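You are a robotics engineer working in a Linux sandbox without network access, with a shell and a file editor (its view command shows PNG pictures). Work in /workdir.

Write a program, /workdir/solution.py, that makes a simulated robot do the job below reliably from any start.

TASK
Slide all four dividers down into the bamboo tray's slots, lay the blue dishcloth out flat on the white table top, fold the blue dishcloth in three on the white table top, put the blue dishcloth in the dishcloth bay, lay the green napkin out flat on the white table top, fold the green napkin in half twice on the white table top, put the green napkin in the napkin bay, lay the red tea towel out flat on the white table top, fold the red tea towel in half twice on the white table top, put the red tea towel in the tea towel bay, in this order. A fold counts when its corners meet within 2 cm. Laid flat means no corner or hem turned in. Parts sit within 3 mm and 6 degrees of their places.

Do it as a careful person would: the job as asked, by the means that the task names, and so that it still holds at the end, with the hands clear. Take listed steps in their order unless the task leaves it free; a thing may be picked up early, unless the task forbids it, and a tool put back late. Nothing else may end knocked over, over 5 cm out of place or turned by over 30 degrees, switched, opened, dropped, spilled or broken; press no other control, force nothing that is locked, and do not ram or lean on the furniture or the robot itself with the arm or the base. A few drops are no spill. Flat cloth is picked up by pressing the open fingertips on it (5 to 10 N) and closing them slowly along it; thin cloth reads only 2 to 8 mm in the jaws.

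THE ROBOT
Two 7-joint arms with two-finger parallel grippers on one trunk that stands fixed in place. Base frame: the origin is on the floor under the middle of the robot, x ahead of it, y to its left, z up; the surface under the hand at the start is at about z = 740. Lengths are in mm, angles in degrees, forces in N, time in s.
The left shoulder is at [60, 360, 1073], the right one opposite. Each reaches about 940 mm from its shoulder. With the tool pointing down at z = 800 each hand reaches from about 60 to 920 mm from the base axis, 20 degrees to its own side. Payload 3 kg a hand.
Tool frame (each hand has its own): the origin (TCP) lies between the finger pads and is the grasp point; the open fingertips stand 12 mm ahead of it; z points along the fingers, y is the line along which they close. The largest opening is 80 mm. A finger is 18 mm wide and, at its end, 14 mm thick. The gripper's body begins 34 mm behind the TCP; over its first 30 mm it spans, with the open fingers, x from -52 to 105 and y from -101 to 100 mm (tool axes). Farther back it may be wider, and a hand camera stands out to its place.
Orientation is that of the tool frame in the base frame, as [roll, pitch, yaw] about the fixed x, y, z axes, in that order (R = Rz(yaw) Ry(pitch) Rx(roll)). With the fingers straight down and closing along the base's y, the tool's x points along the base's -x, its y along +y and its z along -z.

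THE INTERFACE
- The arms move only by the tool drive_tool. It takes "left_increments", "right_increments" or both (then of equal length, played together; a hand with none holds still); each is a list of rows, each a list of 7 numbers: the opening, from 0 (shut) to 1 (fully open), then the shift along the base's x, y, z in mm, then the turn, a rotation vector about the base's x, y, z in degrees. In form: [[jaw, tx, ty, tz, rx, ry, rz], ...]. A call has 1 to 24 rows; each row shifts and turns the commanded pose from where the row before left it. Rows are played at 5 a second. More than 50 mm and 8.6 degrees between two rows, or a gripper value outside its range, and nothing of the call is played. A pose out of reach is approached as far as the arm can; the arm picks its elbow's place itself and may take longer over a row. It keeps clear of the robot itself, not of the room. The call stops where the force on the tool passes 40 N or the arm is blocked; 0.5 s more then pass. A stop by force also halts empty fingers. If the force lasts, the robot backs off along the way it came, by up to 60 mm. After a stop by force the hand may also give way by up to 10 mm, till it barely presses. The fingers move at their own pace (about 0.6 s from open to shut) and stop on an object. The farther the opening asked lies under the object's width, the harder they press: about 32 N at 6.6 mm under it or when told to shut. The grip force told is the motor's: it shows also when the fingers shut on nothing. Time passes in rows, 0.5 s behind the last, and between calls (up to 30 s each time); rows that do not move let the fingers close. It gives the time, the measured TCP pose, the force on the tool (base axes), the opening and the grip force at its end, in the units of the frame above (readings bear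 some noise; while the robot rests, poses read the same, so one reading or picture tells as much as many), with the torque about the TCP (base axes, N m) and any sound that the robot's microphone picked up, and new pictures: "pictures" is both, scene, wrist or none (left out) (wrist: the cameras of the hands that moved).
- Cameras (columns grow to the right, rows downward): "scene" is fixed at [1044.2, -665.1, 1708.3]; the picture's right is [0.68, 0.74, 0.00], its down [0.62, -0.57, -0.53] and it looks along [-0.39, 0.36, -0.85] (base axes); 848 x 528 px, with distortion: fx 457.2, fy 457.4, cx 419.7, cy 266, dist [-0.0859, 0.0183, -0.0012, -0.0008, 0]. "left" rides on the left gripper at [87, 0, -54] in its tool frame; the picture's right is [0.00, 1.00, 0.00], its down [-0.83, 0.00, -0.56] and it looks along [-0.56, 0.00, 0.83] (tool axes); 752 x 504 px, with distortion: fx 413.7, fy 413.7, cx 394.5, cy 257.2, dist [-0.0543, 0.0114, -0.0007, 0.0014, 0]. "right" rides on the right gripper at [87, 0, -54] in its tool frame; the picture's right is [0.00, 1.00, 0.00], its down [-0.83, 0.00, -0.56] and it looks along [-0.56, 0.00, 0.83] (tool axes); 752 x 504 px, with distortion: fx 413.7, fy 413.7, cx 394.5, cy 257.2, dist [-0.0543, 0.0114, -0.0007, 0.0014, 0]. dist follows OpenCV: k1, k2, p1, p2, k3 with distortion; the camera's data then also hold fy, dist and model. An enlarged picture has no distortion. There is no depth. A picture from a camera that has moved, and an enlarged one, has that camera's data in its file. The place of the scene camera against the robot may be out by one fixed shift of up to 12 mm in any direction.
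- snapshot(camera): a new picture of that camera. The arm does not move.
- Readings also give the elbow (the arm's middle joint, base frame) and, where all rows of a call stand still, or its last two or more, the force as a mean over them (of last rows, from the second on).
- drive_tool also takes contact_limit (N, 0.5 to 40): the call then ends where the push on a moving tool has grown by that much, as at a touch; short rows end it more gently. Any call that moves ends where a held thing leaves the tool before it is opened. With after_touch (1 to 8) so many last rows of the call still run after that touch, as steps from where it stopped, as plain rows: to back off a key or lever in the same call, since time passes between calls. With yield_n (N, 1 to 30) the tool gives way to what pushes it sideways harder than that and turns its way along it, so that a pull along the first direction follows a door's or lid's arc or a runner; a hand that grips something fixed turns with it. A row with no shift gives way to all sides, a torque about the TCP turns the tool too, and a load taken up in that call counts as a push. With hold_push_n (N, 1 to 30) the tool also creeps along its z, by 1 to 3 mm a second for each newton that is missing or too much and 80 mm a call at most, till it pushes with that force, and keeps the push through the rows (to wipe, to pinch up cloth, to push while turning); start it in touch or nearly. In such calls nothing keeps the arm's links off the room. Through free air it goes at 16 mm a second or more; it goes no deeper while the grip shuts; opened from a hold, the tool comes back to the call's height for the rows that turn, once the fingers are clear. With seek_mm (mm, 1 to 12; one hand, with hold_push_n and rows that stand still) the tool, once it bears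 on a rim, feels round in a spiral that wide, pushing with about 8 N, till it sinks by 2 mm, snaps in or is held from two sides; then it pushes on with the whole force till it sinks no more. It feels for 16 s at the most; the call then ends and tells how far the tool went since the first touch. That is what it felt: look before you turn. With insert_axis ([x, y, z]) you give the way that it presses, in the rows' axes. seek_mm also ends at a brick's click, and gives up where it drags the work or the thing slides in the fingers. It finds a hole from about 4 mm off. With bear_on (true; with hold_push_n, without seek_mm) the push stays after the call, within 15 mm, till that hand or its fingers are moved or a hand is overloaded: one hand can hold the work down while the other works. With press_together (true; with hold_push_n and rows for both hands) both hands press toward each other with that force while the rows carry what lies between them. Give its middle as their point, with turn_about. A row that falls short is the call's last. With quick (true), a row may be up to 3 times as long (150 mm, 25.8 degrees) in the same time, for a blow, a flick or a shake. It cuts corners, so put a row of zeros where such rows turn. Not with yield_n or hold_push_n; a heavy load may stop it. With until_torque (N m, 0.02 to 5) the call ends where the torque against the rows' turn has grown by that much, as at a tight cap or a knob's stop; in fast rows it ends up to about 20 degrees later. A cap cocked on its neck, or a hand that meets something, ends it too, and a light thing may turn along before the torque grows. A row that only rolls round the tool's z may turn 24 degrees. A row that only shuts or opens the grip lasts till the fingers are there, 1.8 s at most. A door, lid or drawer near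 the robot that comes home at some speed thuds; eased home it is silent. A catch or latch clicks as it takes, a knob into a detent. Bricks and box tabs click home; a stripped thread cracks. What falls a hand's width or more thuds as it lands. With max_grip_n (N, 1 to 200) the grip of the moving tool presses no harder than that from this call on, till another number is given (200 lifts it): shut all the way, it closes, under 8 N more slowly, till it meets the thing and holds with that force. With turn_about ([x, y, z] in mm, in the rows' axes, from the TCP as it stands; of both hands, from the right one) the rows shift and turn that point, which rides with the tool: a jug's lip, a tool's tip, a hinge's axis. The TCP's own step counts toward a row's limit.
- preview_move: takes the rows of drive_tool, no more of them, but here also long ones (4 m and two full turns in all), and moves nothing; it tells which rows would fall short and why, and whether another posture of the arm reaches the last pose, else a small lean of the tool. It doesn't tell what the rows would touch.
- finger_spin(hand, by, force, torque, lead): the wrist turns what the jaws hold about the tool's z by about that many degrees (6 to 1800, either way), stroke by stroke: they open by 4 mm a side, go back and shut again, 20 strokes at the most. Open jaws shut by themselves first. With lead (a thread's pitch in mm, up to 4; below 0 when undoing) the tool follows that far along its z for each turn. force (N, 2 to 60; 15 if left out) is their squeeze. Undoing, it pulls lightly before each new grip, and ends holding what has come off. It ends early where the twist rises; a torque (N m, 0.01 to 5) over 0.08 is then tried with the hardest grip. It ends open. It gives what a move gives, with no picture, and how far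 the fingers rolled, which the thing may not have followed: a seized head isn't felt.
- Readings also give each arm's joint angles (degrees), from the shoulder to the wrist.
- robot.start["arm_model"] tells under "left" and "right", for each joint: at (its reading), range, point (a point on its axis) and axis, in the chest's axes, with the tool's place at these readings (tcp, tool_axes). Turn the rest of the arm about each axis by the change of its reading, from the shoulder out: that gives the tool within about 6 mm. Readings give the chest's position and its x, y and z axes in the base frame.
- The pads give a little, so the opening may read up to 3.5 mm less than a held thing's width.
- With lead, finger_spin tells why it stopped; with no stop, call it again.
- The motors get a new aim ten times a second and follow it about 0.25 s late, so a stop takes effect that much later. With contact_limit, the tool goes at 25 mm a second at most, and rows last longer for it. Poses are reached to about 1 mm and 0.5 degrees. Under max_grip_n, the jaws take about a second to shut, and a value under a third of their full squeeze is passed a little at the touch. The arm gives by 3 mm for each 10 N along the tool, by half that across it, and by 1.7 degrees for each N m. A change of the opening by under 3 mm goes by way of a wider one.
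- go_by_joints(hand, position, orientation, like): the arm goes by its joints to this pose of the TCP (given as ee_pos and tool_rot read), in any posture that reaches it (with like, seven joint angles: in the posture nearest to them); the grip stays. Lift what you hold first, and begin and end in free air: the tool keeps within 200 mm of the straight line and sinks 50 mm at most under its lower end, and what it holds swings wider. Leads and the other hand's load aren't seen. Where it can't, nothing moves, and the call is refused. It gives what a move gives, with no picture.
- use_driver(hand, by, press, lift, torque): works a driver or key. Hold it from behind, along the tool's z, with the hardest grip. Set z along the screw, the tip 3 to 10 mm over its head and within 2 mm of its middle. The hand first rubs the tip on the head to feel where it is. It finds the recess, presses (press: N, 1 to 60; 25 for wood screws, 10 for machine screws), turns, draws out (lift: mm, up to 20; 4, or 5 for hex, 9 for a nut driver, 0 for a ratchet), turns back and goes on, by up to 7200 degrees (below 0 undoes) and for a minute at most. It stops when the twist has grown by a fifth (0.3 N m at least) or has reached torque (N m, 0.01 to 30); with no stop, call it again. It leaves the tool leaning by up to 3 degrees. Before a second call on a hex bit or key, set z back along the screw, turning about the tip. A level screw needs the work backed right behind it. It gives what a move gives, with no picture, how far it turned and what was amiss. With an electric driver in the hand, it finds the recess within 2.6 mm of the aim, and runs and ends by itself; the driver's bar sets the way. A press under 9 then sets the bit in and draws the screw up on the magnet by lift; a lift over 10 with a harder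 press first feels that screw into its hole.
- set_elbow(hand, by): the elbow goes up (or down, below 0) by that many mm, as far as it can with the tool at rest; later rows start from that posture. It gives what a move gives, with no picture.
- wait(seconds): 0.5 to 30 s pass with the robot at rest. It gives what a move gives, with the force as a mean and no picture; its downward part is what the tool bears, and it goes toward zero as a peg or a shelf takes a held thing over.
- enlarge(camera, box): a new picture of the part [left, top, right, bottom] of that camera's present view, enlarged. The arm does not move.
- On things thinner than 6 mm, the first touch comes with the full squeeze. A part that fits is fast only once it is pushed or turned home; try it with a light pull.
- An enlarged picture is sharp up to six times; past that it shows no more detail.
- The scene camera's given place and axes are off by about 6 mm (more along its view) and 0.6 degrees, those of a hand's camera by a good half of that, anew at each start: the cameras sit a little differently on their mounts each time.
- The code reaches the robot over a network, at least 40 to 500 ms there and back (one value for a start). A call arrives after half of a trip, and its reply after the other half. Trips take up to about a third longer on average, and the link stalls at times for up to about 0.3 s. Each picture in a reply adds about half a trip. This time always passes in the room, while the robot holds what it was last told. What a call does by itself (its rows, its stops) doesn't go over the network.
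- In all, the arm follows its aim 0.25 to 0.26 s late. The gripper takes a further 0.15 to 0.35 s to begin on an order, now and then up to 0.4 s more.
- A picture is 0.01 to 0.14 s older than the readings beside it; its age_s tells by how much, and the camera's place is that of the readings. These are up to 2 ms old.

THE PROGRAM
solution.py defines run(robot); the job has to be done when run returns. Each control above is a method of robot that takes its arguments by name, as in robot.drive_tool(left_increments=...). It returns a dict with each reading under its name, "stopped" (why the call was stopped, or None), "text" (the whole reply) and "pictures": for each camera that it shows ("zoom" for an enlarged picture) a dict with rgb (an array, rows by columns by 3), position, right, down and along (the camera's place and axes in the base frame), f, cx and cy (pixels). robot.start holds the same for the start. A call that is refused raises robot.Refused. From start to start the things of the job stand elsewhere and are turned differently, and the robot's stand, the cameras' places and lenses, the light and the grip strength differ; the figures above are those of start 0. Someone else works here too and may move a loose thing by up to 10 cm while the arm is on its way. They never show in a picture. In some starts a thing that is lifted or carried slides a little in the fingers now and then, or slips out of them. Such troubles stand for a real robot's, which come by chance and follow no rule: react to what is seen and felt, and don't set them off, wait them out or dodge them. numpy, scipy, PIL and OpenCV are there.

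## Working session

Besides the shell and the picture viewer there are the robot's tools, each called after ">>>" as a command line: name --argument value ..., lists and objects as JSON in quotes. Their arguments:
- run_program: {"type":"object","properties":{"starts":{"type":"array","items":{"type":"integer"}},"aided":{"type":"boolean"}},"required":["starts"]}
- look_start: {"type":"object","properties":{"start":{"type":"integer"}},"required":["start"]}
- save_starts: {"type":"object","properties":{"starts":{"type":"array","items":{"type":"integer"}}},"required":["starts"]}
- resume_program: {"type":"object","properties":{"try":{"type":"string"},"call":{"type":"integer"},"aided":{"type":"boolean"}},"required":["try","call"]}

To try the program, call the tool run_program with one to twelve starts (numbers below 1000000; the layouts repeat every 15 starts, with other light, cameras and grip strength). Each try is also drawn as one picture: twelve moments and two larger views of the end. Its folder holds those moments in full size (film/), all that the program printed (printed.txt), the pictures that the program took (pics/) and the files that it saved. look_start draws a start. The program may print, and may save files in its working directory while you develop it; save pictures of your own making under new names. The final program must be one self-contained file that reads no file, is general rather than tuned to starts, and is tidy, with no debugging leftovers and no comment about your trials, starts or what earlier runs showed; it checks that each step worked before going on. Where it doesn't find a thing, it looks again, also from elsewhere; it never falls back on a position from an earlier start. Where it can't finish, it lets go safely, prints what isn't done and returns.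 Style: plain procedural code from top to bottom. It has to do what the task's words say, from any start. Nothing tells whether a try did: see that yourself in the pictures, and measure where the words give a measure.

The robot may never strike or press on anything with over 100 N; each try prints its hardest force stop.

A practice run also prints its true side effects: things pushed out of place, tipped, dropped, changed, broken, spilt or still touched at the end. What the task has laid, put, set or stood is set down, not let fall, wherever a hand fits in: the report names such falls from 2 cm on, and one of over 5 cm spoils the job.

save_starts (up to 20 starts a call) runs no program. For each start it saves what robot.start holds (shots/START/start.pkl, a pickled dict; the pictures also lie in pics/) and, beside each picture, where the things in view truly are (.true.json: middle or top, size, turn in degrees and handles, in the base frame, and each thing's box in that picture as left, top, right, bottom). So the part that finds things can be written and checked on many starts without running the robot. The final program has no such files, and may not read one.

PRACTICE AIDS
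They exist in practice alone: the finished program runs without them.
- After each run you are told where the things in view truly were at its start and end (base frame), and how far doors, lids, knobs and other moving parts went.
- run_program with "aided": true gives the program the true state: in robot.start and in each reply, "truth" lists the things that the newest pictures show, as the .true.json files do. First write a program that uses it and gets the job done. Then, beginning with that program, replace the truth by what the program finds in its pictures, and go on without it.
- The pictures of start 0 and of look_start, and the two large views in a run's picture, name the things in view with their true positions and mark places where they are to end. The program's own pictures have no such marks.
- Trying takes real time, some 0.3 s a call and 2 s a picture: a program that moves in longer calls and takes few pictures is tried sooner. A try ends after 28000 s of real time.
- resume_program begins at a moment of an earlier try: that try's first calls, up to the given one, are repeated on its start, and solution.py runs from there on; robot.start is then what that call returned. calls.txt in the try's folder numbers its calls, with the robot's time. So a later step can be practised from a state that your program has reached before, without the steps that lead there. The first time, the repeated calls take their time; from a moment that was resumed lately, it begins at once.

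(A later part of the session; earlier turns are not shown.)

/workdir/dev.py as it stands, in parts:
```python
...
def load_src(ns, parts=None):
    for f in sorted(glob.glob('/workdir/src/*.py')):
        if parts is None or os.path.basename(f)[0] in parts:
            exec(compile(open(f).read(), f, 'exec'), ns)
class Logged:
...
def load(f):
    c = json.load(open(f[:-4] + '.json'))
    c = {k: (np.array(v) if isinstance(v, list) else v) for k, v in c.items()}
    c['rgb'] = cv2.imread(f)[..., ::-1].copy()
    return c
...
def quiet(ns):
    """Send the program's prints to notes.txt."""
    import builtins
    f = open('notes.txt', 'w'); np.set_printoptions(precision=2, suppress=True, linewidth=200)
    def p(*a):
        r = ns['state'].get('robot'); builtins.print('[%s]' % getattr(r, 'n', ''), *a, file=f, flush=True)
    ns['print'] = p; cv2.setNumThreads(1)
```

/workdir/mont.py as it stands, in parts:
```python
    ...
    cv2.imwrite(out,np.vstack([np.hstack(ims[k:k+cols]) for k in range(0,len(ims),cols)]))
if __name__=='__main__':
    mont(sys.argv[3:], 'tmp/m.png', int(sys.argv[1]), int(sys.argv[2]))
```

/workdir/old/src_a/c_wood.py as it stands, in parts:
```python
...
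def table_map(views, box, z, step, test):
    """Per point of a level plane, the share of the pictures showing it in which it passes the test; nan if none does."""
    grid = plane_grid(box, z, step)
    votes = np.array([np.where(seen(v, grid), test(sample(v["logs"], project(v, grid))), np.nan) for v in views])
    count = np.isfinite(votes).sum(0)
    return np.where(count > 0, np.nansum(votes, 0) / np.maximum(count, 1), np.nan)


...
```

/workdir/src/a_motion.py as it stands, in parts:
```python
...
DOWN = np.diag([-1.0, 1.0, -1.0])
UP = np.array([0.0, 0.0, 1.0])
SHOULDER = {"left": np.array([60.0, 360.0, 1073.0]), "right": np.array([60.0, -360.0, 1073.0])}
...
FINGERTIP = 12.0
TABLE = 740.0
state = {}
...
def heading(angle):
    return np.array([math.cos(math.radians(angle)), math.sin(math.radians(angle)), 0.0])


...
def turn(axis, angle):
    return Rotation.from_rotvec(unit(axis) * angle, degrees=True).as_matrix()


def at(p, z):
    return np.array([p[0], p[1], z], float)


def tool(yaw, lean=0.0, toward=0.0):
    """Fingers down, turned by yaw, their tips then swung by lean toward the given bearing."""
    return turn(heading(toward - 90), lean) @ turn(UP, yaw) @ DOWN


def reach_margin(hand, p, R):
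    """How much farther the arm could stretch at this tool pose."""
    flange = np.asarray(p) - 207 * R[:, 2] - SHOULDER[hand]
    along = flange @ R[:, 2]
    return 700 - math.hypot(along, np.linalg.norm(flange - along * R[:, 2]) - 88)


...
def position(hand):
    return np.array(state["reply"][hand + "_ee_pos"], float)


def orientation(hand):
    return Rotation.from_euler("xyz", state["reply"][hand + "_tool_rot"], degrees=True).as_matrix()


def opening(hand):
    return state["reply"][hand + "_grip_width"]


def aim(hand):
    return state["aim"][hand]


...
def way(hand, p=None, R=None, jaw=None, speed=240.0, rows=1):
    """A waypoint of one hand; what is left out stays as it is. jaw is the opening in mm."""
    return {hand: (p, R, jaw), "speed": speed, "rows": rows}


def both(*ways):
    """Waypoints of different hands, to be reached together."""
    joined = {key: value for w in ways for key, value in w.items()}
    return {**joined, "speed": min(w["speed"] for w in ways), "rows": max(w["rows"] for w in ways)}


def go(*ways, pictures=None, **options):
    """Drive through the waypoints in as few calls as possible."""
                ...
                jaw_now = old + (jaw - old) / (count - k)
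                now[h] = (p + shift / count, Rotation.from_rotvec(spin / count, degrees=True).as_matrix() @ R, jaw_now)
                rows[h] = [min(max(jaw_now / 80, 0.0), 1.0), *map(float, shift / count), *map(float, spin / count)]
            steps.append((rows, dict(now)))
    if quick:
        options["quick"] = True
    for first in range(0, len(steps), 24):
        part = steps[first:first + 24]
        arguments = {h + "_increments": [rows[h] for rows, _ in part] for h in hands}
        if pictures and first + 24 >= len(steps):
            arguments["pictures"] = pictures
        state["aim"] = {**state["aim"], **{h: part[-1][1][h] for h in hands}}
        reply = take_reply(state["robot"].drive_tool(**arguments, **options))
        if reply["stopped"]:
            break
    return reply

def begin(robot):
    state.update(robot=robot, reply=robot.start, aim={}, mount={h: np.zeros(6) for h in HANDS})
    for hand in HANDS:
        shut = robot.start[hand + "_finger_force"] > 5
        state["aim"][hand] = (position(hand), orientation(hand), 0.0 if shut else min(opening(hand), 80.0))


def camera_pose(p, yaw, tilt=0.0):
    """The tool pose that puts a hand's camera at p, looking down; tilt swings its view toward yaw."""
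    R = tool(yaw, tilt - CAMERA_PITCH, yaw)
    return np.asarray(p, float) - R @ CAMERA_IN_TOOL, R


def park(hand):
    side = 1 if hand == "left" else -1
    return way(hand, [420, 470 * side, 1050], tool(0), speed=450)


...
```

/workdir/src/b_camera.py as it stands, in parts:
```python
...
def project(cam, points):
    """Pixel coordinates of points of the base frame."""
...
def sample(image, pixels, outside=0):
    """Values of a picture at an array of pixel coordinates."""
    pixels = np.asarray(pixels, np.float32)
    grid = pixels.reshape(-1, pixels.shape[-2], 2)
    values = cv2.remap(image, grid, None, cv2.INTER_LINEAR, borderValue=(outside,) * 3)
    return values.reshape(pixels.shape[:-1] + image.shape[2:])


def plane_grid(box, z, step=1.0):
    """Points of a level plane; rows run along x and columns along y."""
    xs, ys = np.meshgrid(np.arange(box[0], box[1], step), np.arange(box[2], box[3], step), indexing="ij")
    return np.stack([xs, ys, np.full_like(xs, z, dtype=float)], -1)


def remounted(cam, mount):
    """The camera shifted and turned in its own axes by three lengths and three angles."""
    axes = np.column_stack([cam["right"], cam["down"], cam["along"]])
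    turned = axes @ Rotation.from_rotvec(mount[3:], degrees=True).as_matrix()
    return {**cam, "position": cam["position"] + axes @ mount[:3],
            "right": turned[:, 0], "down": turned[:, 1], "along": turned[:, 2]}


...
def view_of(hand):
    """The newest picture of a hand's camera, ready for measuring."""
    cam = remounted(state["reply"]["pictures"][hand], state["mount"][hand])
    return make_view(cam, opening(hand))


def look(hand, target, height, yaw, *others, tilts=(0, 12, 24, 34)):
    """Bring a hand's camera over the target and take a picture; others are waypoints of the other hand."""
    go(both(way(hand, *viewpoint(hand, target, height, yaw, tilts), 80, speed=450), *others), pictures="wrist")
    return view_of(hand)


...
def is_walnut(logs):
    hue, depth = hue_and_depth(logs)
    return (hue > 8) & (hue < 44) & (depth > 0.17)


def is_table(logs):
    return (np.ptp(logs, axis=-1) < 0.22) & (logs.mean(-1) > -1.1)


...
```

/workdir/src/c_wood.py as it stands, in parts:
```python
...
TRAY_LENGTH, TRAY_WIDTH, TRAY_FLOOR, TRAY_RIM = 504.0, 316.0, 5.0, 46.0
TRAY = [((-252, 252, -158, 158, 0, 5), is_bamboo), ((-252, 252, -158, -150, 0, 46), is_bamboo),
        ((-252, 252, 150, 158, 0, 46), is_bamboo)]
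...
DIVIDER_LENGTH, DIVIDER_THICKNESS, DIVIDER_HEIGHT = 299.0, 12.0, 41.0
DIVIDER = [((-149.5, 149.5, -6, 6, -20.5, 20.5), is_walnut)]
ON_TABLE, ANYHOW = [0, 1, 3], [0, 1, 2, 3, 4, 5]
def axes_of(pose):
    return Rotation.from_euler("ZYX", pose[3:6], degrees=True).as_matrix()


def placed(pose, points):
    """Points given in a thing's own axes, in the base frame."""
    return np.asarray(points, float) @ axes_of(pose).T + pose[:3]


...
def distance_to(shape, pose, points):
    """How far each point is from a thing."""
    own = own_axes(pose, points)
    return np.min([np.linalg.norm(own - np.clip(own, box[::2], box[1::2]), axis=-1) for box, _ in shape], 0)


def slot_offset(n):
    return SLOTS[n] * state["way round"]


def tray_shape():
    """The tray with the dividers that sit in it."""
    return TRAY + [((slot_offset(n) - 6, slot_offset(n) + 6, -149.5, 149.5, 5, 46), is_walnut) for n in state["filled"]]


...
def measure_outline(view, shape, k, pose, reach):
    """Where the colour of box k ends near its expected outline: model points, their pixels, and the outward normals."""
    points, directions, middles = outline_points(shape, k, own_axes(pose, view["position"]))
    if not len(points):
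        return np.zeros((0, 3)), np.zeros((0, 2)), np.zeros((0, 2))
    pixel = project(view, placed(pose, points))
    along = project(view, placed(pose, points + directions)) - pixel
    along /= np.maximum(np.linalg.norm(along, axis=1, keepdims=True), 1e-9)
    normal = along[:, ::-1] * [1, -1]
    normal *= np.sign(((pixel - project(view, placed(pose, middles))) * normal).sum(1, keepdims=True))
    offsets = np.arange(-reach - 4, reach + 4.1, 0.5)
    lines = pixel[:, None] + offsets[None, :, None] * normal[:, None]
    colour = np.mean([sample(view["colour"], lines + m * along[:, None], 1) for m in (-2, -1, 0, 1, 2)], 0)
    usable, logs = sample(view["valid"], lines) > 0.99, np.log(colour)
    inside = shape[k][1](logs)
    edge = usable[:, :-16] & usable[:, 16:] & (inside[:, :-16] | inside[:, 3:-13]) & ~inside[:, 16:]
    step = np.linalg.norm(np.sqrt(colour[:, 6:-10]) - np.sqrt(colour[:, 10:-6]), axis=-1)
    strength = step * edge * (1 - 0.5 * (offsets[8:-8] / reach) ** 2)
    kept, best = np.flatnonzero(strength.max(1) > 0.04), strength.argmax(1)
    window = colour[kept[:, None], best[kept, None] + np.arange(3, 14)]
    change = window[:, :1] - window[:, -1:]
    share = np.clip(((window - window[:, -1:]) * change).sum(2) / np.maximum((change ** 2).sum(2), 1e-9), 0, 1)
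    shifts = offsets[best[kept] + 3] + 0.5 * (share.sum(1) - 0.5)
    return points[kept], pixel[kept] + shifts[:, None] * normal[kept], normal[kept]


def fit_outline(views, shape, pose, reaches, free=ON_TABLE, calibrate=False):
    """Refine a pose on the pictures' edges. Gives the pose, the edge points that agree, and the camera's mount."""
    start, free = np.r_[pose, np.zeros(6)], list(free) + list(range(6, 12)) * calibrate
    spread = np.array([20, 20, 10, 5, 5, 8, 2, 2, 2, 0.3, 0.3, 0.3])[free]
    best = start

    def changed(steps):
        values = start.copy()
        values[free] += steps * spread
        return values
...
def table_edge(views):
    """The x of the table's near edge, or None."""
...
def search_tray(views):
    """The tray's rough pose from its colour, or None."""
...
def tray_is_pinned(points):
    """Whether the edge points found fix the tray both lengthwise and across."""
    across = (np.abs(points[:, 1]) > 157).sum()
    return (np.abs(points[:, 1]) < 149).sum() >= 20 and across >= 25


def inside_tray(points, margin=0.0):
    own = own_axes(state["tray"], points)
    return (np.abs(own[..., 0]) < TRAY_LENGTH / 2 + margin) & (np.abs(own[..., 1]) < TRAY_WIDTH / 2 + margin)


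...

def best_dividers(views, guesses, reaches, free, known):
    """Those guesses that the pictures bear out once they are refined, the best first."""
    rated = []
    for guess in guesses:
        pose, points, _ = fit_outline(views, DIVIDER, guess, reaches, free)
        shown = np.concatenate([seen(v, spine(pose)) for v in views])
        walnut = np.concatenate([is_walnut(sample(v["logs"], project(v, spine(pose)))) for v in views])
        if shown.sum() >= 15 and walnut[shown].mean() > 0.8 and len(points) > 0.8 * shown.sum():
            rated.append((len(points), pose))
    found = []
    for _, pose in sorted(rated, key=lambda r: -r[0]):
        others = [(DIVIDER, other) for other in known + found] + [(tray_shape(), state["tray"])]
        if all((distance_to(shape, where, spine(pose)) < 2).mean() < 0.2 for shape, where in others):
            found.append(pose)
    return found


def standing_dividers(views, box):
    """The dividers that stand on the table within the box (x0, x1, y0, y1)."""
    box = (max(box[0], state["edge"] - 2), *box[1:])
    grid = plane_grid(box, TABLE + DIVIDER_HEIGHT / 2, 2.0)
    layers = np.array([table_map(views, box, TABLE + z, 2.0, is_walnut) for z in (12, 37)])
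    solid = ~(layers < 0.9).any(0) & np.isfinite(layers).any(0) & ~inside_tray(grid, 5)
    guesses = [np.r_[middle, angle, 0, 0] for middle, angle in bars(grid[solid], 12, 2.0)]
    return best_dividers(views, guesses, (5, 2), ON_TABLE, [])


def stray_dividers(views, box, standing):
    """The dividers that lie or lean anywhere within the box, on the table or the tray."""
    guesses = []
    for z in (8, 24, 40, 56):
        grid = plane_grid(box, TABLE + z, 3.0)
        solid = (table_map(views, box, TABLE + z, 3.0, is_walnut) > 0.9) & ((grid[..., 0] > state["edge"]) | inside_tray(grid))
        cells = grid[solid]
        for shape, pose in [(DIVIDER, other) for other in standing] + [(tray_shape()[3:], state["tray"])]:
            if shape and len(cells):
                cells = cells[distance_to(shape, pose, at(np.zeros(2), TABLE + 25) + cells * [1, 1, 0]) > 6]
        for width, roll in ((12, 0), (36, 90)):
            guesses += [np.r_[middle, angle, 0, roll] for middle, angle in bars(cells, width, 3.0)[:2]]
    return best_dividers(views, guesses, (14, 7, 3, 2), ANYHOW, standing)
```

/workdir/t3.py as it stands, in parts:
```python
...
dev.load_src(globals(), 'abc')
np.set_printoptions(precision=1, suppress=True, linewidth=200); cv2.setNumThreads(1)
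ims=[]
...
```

```bash
cd /workdir && python3 - <<'E'
s=open('src/c_wood.py').read()
s=s.replace("""        if shown.sum() >= 15 and walnut[shown].mean() > 0.8 and len(points) > 0.8 * shown.sum():
""","""        lowest = pose[2] - np.abs(axes_of(pose)[2]) @ DIVIDER[0][0][1::2]
        borne = TABLE - 6 < lowest < TABLE + TRAY_RIM + 8 and (pose[0] > state["edge"] or inside_tray(pose[:3]))
        if borne and shown.sum() >= 15 and walnut[shown].mean() > 0.8 and len(points) > least * shown.sum():
""").replace("def best_dividers(views, guesses, reaches, free, known):","def best_dividers(views, guesses, reaches, free, least, known):")
s=s.replace('''def standing_dividers(views, box):
    """The dividers that stand on the table within the box (x0, x1, y0, y1)."""''','''def standing_dividers(views, box, least=0.8):
    """The dividers that stand on the table within the box (x0, x1, y0, y1); least is how plainly they must show."""''')
s=s.replace("(5, 2), ON_TABLE, [])","(5, 2), ON_TABLE, least, [])").replace("ANYHOW, standing)","ANYHOW, 0.7, standing)")
s=s.replace("distance_to(shape, pose, at(np.zeros(2), TABLE + 25) + cells * [1, 1, 0])","distance_to(shape, pose, cells + (25 - z) * UP)")
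s=s.replace('''    """The dividers that lie or lean anywhere within the box, on the table or the tray."""''','''    """The dividers that lie or lean anywhere within the box, on the table or the tray, the plainest first."""''')
open('src/c_wood.py','w').write(s)
E
cat > src/d_dividers.py <<'E'


# ---------------------------------------------------------------- putting the dividers in

GRIP_HEIGHT = 36.0
CARRY_HEIGHT = TABLE + TRAY_RIM + GRIP_HEIGHT + 22


def survey():
    """Find the table's edge and the tray, and learn how the right camera sits on its mount."""
    views, pose = [], None
    for target, tilt in (((700, -480), 24), ((620, -300), 0), ((620, -650), 0)):
        if pose is None:
            views.append(look("right", target, 500, 0, park("left"), tilts=(tilt,)))
            state["edge"] = table_edge(views)
            pose = None if state["edge"] is None else search_tray(views)
    for _ in range(3):
        if pose is None:
            return False
        views = [look("right", pose[:2] + [20, 0], 420, 170),
                 look("right", pose[:2] + [0, 20], 420, 90),
                 look("right", pose[:2] + [-100, 20], 300, 50, tilts=(34,)),
                 look("right", pose[:2] + [-110, 0], 380, 0, tilts=(20,))]
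        pose = search_tray(views[1:2])
        if pose is not None:
            pose = fit_outline(views[1:2], TRAY, pose, (16, 6))[0]
            pose, points, mount = fit_outline(views, TRAY, pose, (14, 8, 4, 2), calibrate=True)
            views = [remounted(v, mount) for v in views]
            if all(len(fit_outline([v], TRAY, pose, (2,), free=[])[1]) > 30 for v in views):
                break
    else:
        return False
    state["mount"]["right"] = mount
    state["edge"] = table_edge(views) or state["edge"]
    state["tray"] = pose
    labels = [placed(pose, [[(side * x + dx, y, TRAY_FLOOR) for y in range(-44, 45, 2)]
                            for x in BAYS.values() for dx in (-5, 0, 5)]) for side in (1, -1)]
    lettering = [np.abs(np.diff(sample(views[1]["logs"], project(views[1], p))[..., 0], 2)).mean() for p in labels]
    state["way round"] = 1 if lettering[0] > lettering[1] else -1
    print("calibrated", pose, len(points), mount, lettering, state["edge"])
    return True


def locate_tray():
    """Measure the tray's pose anew; gives the picture, or None where the tray isn't found."""
    for height, yaw in ((420, 90), (480, 150), (500, 30)):
        view = look("right", state["tray"][:2] + [0, 20], height, yaw)
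        pose, points, _ = fit_outline([view], tray_shape(), state["tray"], (10, 4, 2))
        if not tray_is_pinned(points):
            pose = search_tray([view])
            if pose is None:
                continue
            pose, points, _ = fit_outline([view], tray_shape(), pose, (24, 10, 4, 2))
        if tray_is_pinned(points):
            state["tray"] = pose
            print("tray", pose[[0, 1, 3]], len(points))
            return view
    return None


def slot_place(n, tray=None):
    return placed(state["tray"] if tray is None else tray, [slot_offset(n), 0, 0])


def holds(hand, width):
    return abs(opening(hand) - width) < 4


def let_go_of_wood(hand="right", gap=28):
    go(way(hand, jaw=gap), way(hand, at(aim(hand)[0], max(aim(hand)[0][2], CARRY_HEIGHT) + 10), speed=200))


def slide_tray(goal):
    """Slide the tray over the table to a pose, by the seated divider that is best in reach."""
    def ease(n):
        ends = [slot_place(n, pose) + (TRAY_RIM + 30) * UP for pose in (state["tray"], goal)]
        return min(0, *[reach_margin("right", p, DOWN) for p in ends]) - abs(slot_offset(n)) / 50

    n = max(state["filled"], key=ease)
    grip, R = slot_place(n) + (TRAY_FLOOR + GRIP_HEIGHT - 4) * UP, tool(state["tray"][3] + 90)
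    go(way("right", at(grip, CARRY_HEIGHT), R, 36, speed=450))
    if not go(way("right", grip + 25 * UP), way("right", grip, speed=60))["stopped"]:
        go(way("right", jaw=0))
        if holds("right", DIVIDER_THICKNESS):
            go(way("right", at(slot_place(n, goal), grip[2]), tool(goal[3] + 90), speed=110))
            state["tray"] = goal.copy()
    let_go_of_wood()


def finger_room(p, R, gap, others):
    """How far the open fingers stay from the tray and from the other dividers."""
    points = [(x, side * (gap / 2 + y), z) for x in (-9, 9) for side in (-1, 1)
              for y, z in ((0, 12), (7, 12), (14, 12), (7, 4), (14, 4), (14, -4), (19, -11), (24, -18), (12, -18), (30, -28))]
    things = [(tray_shape(), state["tray"])] + [(DIVIDER, other) for other in others]
    return min(distance_to(shape, pose, p + np.array(points) @ R.T).min() for shape, pose in things)


def free_spot(views, others):
    """The pose in which a divider could stand clear of everything, where both hands reach it."""
    box = (state["edge"] + 15, 800, state["tray"][1] + 100, state["tray"][1] + 700)
    grid = plane_grid(box, TABLE + 20, 5.0)
    free = (table_map(views, box, TABLE, 5.0, lambda logs: is_table(logs) | is_walnut(logs)) > 0.4) & ~inside_tray(grid, 5)
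    for other in others:
        free &= distance_to(DIVIDER, other, grid) > 3
    room = 5 * ndimage.distance_transform_edt(np.pad(ndimage.binary_closing(free, iterations=1), 1))[1:-1, 1:-1]
    far = np.maximum(np.linalg.norm(grid[..., :2] + [0, 55] - SHOULDER["left"][:2], axis=-1) - 740, 0)
    best = (-np.inf, None)
    for yaw in range(60, 121, 3):
        line = np.zeros((61, 61), bool)
        line[tuple(np.int32(np.outer(heading(yaw)[:2], np.arange(-30, 31)) + 30.5))] = True
        score = np.minimum(ndimage.minimum_filter(room, footprint=line, mode="constant"), 55) - far / 3 - abs(yaw - 90) / 8
        if score.max() > best[0]:
            best = (score.max(), np.r_[grid.reshape(-1, 3)[score.argmax()], yaw, 0, 0])
    return best[1]


def stand_divider_down(hand, spot, R):
    """Stand the held divider on the table with the fingers over this spot, pressed level, and let go."""
    height = max(aim(hand)[0][2], CARRY_HEIGHT + 20)
    go(way(hand, at(aim(hand)[0], height), speed=120), way(hand, at(spot, height), R, speed=200))
    if holds(hand, DIVIDER_THICKNESS):
        go(way(hand, at(spot, TABLE + 75), speed=120))
        go(way(hand, at(spot, TABLE + 14), speed=25), contact_limit=8)
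    let_go_of_wood(hand, 24)


def fetch_divider(pose):
    """Draw a divider that stands beyond upright reach nearer, with the hand leaning out to it."""
    yaw = pose[3] % 180
    choices = [(lean, along) for lean in range(0, 23, 2) for along in sorted(range(-120, 121, 20), key=abs)]
    choices.sort(key=lambda c: c[0] + abs(c[1]) / 12)
    margins = [reach_margin("right", placed(pose, [along, 0, 13]), tool(yaw, lean, yaw - 90)) for lean, along in choices]
    lean, along = choices[int(np.argmax(np.minimum(margins, 1)))]
    grip, R = placed(pose, [along, 0, 13]), tool(yaw, lean, yaw - 90)
    print("fetch", pose[[0, 1, 3]], lean, along)
    go(way("right", grip - 80 * R[:, 2] - 15 * heading(yaw - 90), R, 44, speed=450))
    if not go(way("right", grip - 25 * R[:, 2]), way("right", grip, speed=100))["stopped"]:
        go(way("right", jaw=0))
        if holds("right", DIVIDER_THICKNESS):
            nearer = grip + [min(720 - pose[0], -60), 10, 1]
            go(way("right", grip + [-25, 0, 2], speed=80), way("right", nearer, tool(yaw), speed=120))
            go(way("right", nearer - 10 * UP, speed=25), contact_limit=4)
    let_go_of_wood(gap=36)


def pick_divider(pose):
    """Measure a standing divider from right above, and lift it by its middle. Gives its pose, or None."""
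    view = look("right", pose, 390, pose[3] % 180)
    near = standing_dividers([view], (pose[0] - 150, pose[0] + 150, pose[1] - 250, pose[1] + 250))
    near.sort(key=lambda p: distance_to(DIVIDER, p, pose[:3]))
    if not near or np.linalg.norm(near[0][:2] - pose[:2]) > 40:
        return None
    pose, points, _ = fit_outline([view], DIVIDER, near[0], (3, 2))
    print("pick", pose[[0, 1, 3]], len(points), (points[:, 1] > 5).sum(), (points[:, 1] < -5).sum(), (points[:, 0] > 149).sum(), (points[:, 0] < -149).sum())
    if min((points[:, 1] > 5).sum(), (points[:, 1] < -5).sum()) < 5 or (np.abs(points[:, 0]) > 149).sum() < 3:
        return None
    grip, R = at(pose, TABLE + GRIP_HEIGHT), tool(pose[3] % 180)
    gap = next((gap for gap in (34, 28, 23) if finger_room(grip, R, gap, near[1:]) > 5), 19)
    go(way("right", grip + 100 * UP, R, 60, speed=450), pictures="wrist")
    again, points, _ = fit_outline([view_of("right")], DIVIDER, pose, (10, 4))
    if len(points) < 12 or np.linalg.norm(again[:2] - pose[:2]) > 7:
        print("   again", again - pose, len(points))
        return None
    go(way("right", grip + 22 * UP, jaw=gap), way("right", rows=1))
    if not go(way("right", grip + 12 * UP), way("right", grip, speed=60))["stopped"]:
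        go(way("right", jaw=0))
        if holds("right", DIVIDER_THICKNESS):
            state["off middle"] = (position("right") - pose[:3]) @ heading(pose[3] % 180)
            go(way("right", at(grip, CARRY_HEIGHT), speed=150))
            return pose
    let_go_of_wood(gap=gap)
    return None


def insert_divider(n):
    """Slide the held divider into slot n.

    It is rolled so that one lower edge dips between the ribs, shifted along itself till both ends are
    inside the walls, shifted across till it meets the ribs, and then stood upright and pushed down."""
    yaw = state["tray"][3]
    across, along = heading(yaw), heading(yaw + 90)
    upright = tool(yaw + 90)
    low_edge = upright.T @ (-6 * across - GRIP_HEIGHT * UP)
    middle = slot_place(n) + state["off middle"] * along

    def rolled(edge, roll, **pace):
        R = turn(across, -1.0) @ tool(yaw + 90, roll, yaw)
        return way("right", edge - R @ low_edge, R, **pace)

    edge = middle - 3 * across - 3 * along + (TRAY_RIM + 5) * UP
    if holds("right", DIVIDER_THICKNESS):
        go(way("right", at(middle, CARRY_HEIGHT), upright, speed=220), rolled(edge + 6 * UP, 15), rolled(edge, 15))
    if not holds("right", DIVIDER_THICKNESS):
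        return False
    z0 = position("right")[2]
    go(rolled(edge, 15, rows=7), rolled(edge + 7 * along, 15, rows=6), rolled(edge + 2.5 * along, 15, rows=4),
       rolled(edge + 2.5 * along - 11 * across, 15, rows=7), hold_push_n=3)
    z1 = position("right")[2]
    edge = aim("right")[0] + aim("right")[1] @ low_edge
    go(*[rolled(edge, roll) for roll in (12, 9, 6, 3, 0)], hold_push_n=3)
    z2 = position("right")[2]
    seat = TABLE + TRAY_FLOOR + GRIP_HEIGHT
    if holds("right", DIVIDER_THICKNESS):
        go(way("right", at(aim("right")[0] + 0.5 * across, seat - 6), upright, speed=25), contact_limit=8)
    print("insert", n, np.round([z1 - z0, z2 - z0, position("right")[2] - seat], 1), (position("right") - middle)[:2], opening("right"))
    if not holds("right", DIVIDER_THICKNESS) or position("right")[2] > seat + 3:
        return False
    go(way("right", at(middle, seat), speed=25))
    let_go_of_wood()
    return True


def turn_divider_over(spot):
    """Pass a divider that the right hand holds flat to the left one, which stands it on its edge."""
    giving, taking = tool(180, 45, 90), tool(0, 45, -90)
    p = np.array([700.0, state["tray"][1] + TRAY_WIDTH + 70, 880.0])
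    grip = p + [-110, 0, 0] + 6 * giving[:, 2] - 10 * taking[:, 2]
    go(way("right", at(p, 900), tool(135), speed=200), both(way("right", p, giving), way("left", grip - 130 * taking[:, 2], taking, 64)))
    if holds("right", DIVIDER_HEIGHT):
        go(way("left", grip, speed=100))
        go(way("left", jaw=0))
    print("handover", opening("left"), opening("right"), state["reply"]["left_force"])
    go(way("right", jaw=75), way("right", p - 80 * giving[:, 2], speed=150), way("right", p + [-60, -230, 130], tool(110), speed=400))
    if holds("left", DIVIDER_THICKNESS):
        go(way("left", R=tool(0)))
        stand_divider_down("left", spot[:3] + (110 - state["off middle"]) * heading(spot[3]), tool(spot[3] - 180))
    go(way("left", at(aim("left")[0], 950), jaw=80, speed=400), park("left"))


def rescue_divider(views, standing):
    """Find a divider that lies or leans somewhere, and stand it on the table. Gives whether one was moved."""
    y = state["tray"][1]
    views = views + [look("right", (x, y + 40), 430, 90) for x in (500, 640, 800)]
    strays = stray_dividers(views, (250, 1100, y - 260, y + 700), standing)
    print("strays", np.round(strays, 1).tolist())
    if not strays:
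        return False
    pose, yaw = strays[0], strays[0][3] % 180
    close = [look("right", pose[:3] + side * heading(yaw + 90), 380, yaw) for side in (120, 0)]
    guesses = [pose, pose + [0, 0, 0, 0, 0, 90]] + stray_dividers(close, (pose[0] - 180, pose[0] + 180, pose[1] - 220, pose[1] + 220), standing)[:1]
    strays = best_dividers(close + views, guesses, (8, 4, 2), ANYHOW, 0.5, standing)
    print("closer", np.round(strays, 1).tolist())
    if not strays:
        return False
    pose, yaw = strays[0], strays[0][3] % 180
    axis = axes_of(pose)[:, 0] * -np.sign(axes_of(pose)[:, 0] @ heading(yaw))
    sine, cosine = np.abs(heading(pose[5])[1::-1])
    width, height = 12 * cosine + 41 * sine, 41 * cosine + 12 * sine
    flat, R, choices = width > height, tool(yaw), []
    for along in range(-15, 91, 15) if flat else range(-75, 76, 15):
        p = pose[:3] + along * axis + (height / 2 - 6) * UP
        p[2] = max(p[2], TABLE + FINGERTIP + 1.5 + TRAY_FLOOR * inside_tray(p, 35))
        for play in (22, 15, 9):
            room = min(finger_room(p, R, width + play, standing), play / 2, reach_margin("right", p, R) + 15)
            choices.append((room - abs(along - 55 * flat) / 30, room, along, width + play, p))
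    _, room, along, gap, grip = max(choices, key=lambda c: c[0])
    print("rescue", flat, room, along, gap, grip)
    if room < 1:
        return False
    spot = free_spot(views, standing)
    print("spot", spot)
    go(way("right", grip + 70 * UP, R, gap, speed=450), way("right", grip + 30 * UP))
    go(way("right", grip, speed=25), contact_limit=10)
    go(way("right", jaw=0))
    state["off middle"] = along
    print("gripped", opening("right"), position("right") - grip)
    if opening("right") > 8:
        go(way("right", at(grip, max(grip[2] + 40, CARRY_HEIGHT) + 45), speed=100))
    if holds("right", DIVIDER_HEIGHT):
        turn_divider_over(spot)
    elif opening("right") > 8:
        stand_divider_down("right", spot[:3] - along * heading(spot[3]), tool(spot[3]))
    else:
        let_go_of_wood()
    return True


def put_in_dividers():
    """Fill the four slots, nearest first; the tray is drawn nearer for a slot beyond reach, and put back."""
    filled, waiting, doubt, home = state["filled"], [], False, state["tray"].copy()
    for _ in range(30):
        if len(filled) == 4:
            break
        if not waiting:
            y = state["tray"][1] + TRAY_WIDTH / 2 + 210
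            views = [look("right", (x, y), 430, 90, tilts=(12, 24, 34)) for x in (540, 760)]
            waiting = standing_dividers(views, (0, 1100, y - 320, y + 420), 1.6 if doubt else 0.8)
            print("loose", np.round(waiting, 1)[:, [0, 1, 3]].tolist() if waiting else [])
            doubt = False
            if len(waiting) + len(filled) < 4 and locate_tray() is not None and rescue_divider(views, waiting):
                waiting = []
            if not waiting:
                continue
        waiting.sort(key=lambda p: reach_margin("right", p[:3], DOWN))
        pose = waiting.pop()
        if reach_margin("right", at(pose, TABLE + GRIP_HEIGHT + 100), DOWN) < 8:
            fetch_divider(pose)
            waiting = []
            continue
        n = min((k for k in range(4) if k not in filled), key=lambda k: slot_place(k)[0])
        short = next(d for d in range(0, 600, 5) if reach_margin("right", at(slot_place(n), CARRY_HEIGHT) - [d, 0, 0], DOWN) > -3)
        if short and filled and locate_tray() is not None:
            slide_tray(state["tray"] - [short + 10, 0, 0, 0, 0, 0])
        if locate_tray() is None:
            break
        pose = pick_divider(pose)
        if pose is not None and insert_divider(n):
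            filled.append(n)
            continue
        waiting, doubt = [], True
        if holds("right", DIVIDER_THICKNESS):
            stand_divider_down("right", pose, tool(pose[3] % 180))
        else:
            go(way("right", at(aim("right")[0], CARRY_HEIGHT + 60)))
    for _ in range(3):
        if locate_tray() is None or not filled or np.abs(state["tray"] - home).max() < 8 and abs(state["tray"][3] - home[3]) < 3:
            break
        slide_tray(home)
    return len(filled) == 4


def calibrate_left_camera():
    """Learn how the left camera sits on its mount, from the tray, whose pose is known."""
    x, y = state["tray"][:2]
    go(way("right", [330, -620, 1100], tool(60), speed=450))
    views = []
    for eye, yaw, tilt in (((x - 130, y + 380, 1060), -90, 34), ((x - 270, y + 300, 1100), -45, 34),
                           ((x - 110, y + 400, 1150), -110, 25)):
        go(way("left", *camera_pose(eye, yaw, tilt), 80, speed=450), pictures="wrist")
        views.append(view_of("left"))
    _, points, state["mount"]["left"] = fit_outline(views, tray_shape(), state["tray"], (14, 8, 4, 2), [], True)
    print("left", len(points), state["mount"]["left"])
E
sed -i 's/^SLOTS = .*/&\nBAYS = {"blue dishcloth": -177.0, "green napkin": -27.0, "red tea towel": 150.0}/' src/c_wood.py
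sed -i 's/state.update(robot=robot, reply=robot.start, aim={}, /state.update(robot=robot, reply=robot.start, aim={}, filled=[], /' src/a_motion.py
cat > solution.py <<'E'
import sys, time
sys.path.insert(0, '/workdir')
import dev
dev.load_src(globals(), 'abcd'); dev.quiet(globals())
def run(robot):
    robot = dev.Logged(robot); begin(robot)
    survey()
    print('done', put_in_dividers(), time.process_time())
    calibrate_left_camera()
    look('left', (600, 200), 420, -90)
    look('left', (750, 300), 420, -180)
E
cat > fake.py <<'E'
"""A stand-in robot that replays a run's pictures by nearest camera place: catches crashes before a real run."""
import glob, json, pickle, sys, numpy as np, dev
from scipy.spatial.transform import Rotation
class Fake:
    class Refused(Exception): pass
    def __init__(s, folder, start, width=lambda s, h: 12):
        s.start = pickle.load(open(f'/workdir/shots/{start % 15}/start.pkl', 'rb')); s.r = dict(s.start); s.width = width
        s.files = {h: sorted(glob.glob(f'{folder}/pics/*_{h}.png')) for h in ('left', 'right')}
        s.meta = {h: [json.load(open(f[:-4] + '.json')) for f in s.files[h]] for h in s.files}
    def drive_tool(s, pictures=None, **kw):
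        r = dict(s.r); r['pictures'] = {}; r['stopped'] = None; r['text'] = ''
        for h in ('left', 'right'):
            rows = kw.get(h + '_increments')
            if not rows: continue
            assert len(rows) <= 24
            p = np.array(r[h + '_ee_pos']); R = Rotation.from_euler('xyz', r[h + '_tool_rot'], degrees=True)
            k = 3 if kw.get('quick') else 1
            for row in rows:
                assert np.linalg.norm(row[1:4]) <= 50 * k + 1e-6 and np.linalg.norm(row[4:]) <= 8.6 * k, row
                p = p + row[1:4]; R = Rotation.from_rotvec(row[4:], degrees=True) * R
            r[h + '_ee_pos'] = p.round(1).tolist(); r[h + '_tool_rot'] = R.as_euler('xyz', degrees=True).round(1).tolist()
            r[h + '_grip_width'] = max(80 * rows[-1][0], s.width(s, h))
            if pictures:
                eye = p + R.apply([87, 0, -54]); right = R.apply([0, 1, 0])
                i = int(np.argmin([np.linalg.norm(eye - m['position']) + 300 * np.linalg.norm(right - m['right']) for m in s.meta[h]]))
                r['pictures'][h] = dev.load(s.files[h][i])
        s.r = r
        return r
if __name__ == '__main__':
    import os
    ns = {}; exec(open('/workdir/solution.py').read().replace('dev.quiet(globals())', 'np.set_printoptions(precision=1, suppress=True, linewidth=200)'), ns)
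    f = Fake(os.path.abspath(sys.argv[1]), int(sys.argv[1].split('start')[-1])); os.chdir('/workdir/tmp'); ns['run'](f)
E
timeout 500 python3 fake.py runs/007_start27 2>&1 | cut -c1-220 | head -60
```

```text
calibrated [ 752.6 -554.8  740.    -0.2    0.     0. ] 447 [-4.4 -1.7 -2.4 -0.2 -0.2  0.3] [np.float32(0.3078072), np.float32(0.00737715)] 462.0
loose [[851.5, -221.2, 71.6]]
tray [ 753.1 -554.    -0.2] 103
strays [[635.7, -148.2, 746.8, 85.0, 0.4, 89.1], [633.6, -147.3, 757.9, 85.0, 0.2, 49.2], [636.5, -156.9, 778.7, 85.0, 0.0, 5.7]]
closer [[635.8, -148.1, 746.3, 85.0, 0.3, 90.1]]
rescue True 11.0 60 63.01760072101168 [ 630.6 -207.9  753.5]
spot [ 657. -129.  760.   87.    0.    0.]
gripped 12 [-0.1  0.   0. ]
loose [[851.6, -221.1, 71.6]]
tray [ 754.5 -554.1   -0.3] 102
strays [[635.8, -148.1, 746.4, 85.0, 0.3, 90.0], [633.8, -147.4, 756.8, 85.0, 0.2, 50.4], [636.5, -156.8, 778.7, 85.0, 0.0, 5.7]]
closer [[635.8, -148.1, 746.1, 85.0, 0.3, 89.7]]
rescue True 11.0 60 63.0596714166184 [ 630.6 -207.8  753.5]
spot [ 657.  -129.1  760.    87.     0.     0. ]
gripped 12 [-0.  -0.1  0. ]
loose [[851.6, -221.1, 71.6]]
tray [ 754.4 -554.7   -0.3] 102
strays [[635.8, -148.1, 746.4, 85.0, 0.3, 90.0], [633.7, -147.3, 757.3, 85.0, 0.1, 49.5], [636.5, -156.8, 778.7, 85.0, 0.0, 5.7]]
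closer [[635.8, -148.1, 746.1, 85.0, 0.3, 89.7]]
rescue True 11.0 60 63.059461875016 [ 630.6 -207.8  753.5]
spot [ 657.  -129.7  760.    87.     0.     0. ]
gripped 12 [-0.  -0.1  0. ]
loose [[851.5, -221.2, 71.6]]
tray [ 754.2 -554.3   -0.3] 102
strays [[635.7, -148.2, 746.8, 85.0, 0.4, 89.1], [633.6, -147.3, 757.9, 85.0, 0.2, 49.2], [636.5, -156.9, 778.7, 85.0, 0.0, 5.7]]
closer [[635.8, -148.1, 746.3, 85.0, 0.3, 90.1]]
rescue True 11.0 60 63.01779525321789 [ 630.6 -207.9  753.5]
spot [ 657.  -129.3  760.    87.     0.     0. ]
gripped 12 [-0.1  0.   0. ]
loose [[851.6, -221.1, 71.6]]
tray [ 754.4 -554.7   -0.3] 102
strays [[635.8, -148.1, 746.4, 85.0, 0.3, 90.0], [633.7, -147.3, 757.3, 85.0, 0.1, 49.5], [636.5, -156.8, 778.7, 85.0, 0.0, 5.7]]
closer [[635.8, -148.1, 746.1, 85.0, 0.3, 89.7]]
rescue True 11.0 60 63.05943850738999 [ 630.6 -207.8  753.5]
spot [ 657.  -129.7  760.    87.     0.     0. ]
gripped 12 [-0.  -0.1  0. ]
loose [[851.5, -221.2, 71.6]]
tray [ 754.2 -554.3   -0.3] 102
strays [[635.7, -148.2, 746.8, 85.0, 0.4, 89.1], [633.6, -147.3, 757.9, 85.0, 0.2, 49.2], [636.5, -156.9, 778.7, 85.0, 0.0, 5.7]]
closer [[635.8, -148.1, 746.3, 85.0, 0.3, 90.1]]
rescue True 11.0 60 63.01695260254016 [ 630.6 -207.9  753.5]
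spot [ 657.  -129.3  760.    87.     0.     0. ]
gripped 12 [-0.1  0.   0. ]
loose [[851.6, -221.1, 71.6]]
tray [ 754.4 -554.7   -0.3] 102
strays [[635.8, -148.1, 746.4, 85.0, 0.3, 90.0], [633.7, -147.3, 757.3, 85.0, 0.1, 49.5], [636.5, -156.8, 778.7, 85.0, 0.0, 5.7]]
closer [[635.8, -148.1, 746.1, 85.0, 0.3, 89.7]]
rescue True 11.0 60 63.059331752053524 [ 630.6 -207.8  753.5]
spot [ 657.  -129.7  760.    87.     0.     0. ]
gripped 12 [-0.  -0.1  0. ]
loose [[851.5, -221.2, 71.6]]
tray [ 754.2 -554.3   -0.3] 102
strays [[635.7, -148.2, 746.8, 85.0, 0.4, 89.1], [633.6, -147.3, 757.9, 85.0, 0.2, 49.2], [636.5, -156.9, 778.7, 85.0, 0.0, 5.7]]
closer [[635.8, -148.1, 746.3, 85.0, 0.3, 90.1]]
rescue True 11.0 60 63.01783333678207 [ 630.6 -207.9  753.5]
spot [ 657.  -129.3  760.    87.     0.     0. ]
gripped 12 [-0.1  0.   0. ]
loose [[851.6, -221.1, 71.6]]
tray [ 754.4 -554.7   -0.3] 102
strays [[635.8, -148.1, 746.4, 85.0, 0.3, 90.0], [633.7, -147.3, 757.3, 85.0, 0.1, 49.5], [636.5, -156.8, 778.7, 85.0, 0.0, 5.7]]
```

```bash
cd /workdir && cat > solution.py <<'E'
import sys, time
sys.path.insert(0, '/workdir')
import dev
dev.load_src(globals(), 'abcd'); dev.quiet(globals())
real_insert = insert_divider
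def insert_divider(n):
    rng = state['rng']
    if state['drops'] and n == state['drops'][0]:
        state['drops'].pop(0)
        t = rng.choice([0.1, 0.35, 0.6, 0.85, 1.0]); roll = rng.choice([0, -15, 15, 35]) if n else rng.choice([0, 20])
        p = aim('right')[0] * (1 - t) + t * at(slot_place(n), CARRY_HEIGHT) + [rng.uniform(0, 15), 0, 10]
        print('TEST DROP', t, roll)
        go(way('right', p, tool(90 + rng.uniform(-8, 8), roll, 0)))
        go(way('right', jaw=30), way('right', rows=3))
        return False
    return real_insert(n)
def run(robot):
    robot = dev.Logged(robot); begin(robot)
    state['rng'] = np.random.default_rng(int(robot.start['pictures']['scene']['rgb'].sum()))
    state['drops'] = [int(state['rng'].integers(0, 3))]
    survey()
    print('done', put_in_dividers(), time.process_time())
    calibrate_left_camera()
    look('left', (600, 200), 420, -90)
    look('left', (750, 300), 420, -180)
E
cat > show.sh <<'E'
#!/bin/bash
# show.sh RUN [width] [lines]
for d in runs/$1_start*; do echo "== ${d##*start}"; cut -c1-${2:-150} $d/notes.txt | head -${3:-60}; done
E
chmod +x show.sh
```

```text
(no output)
```

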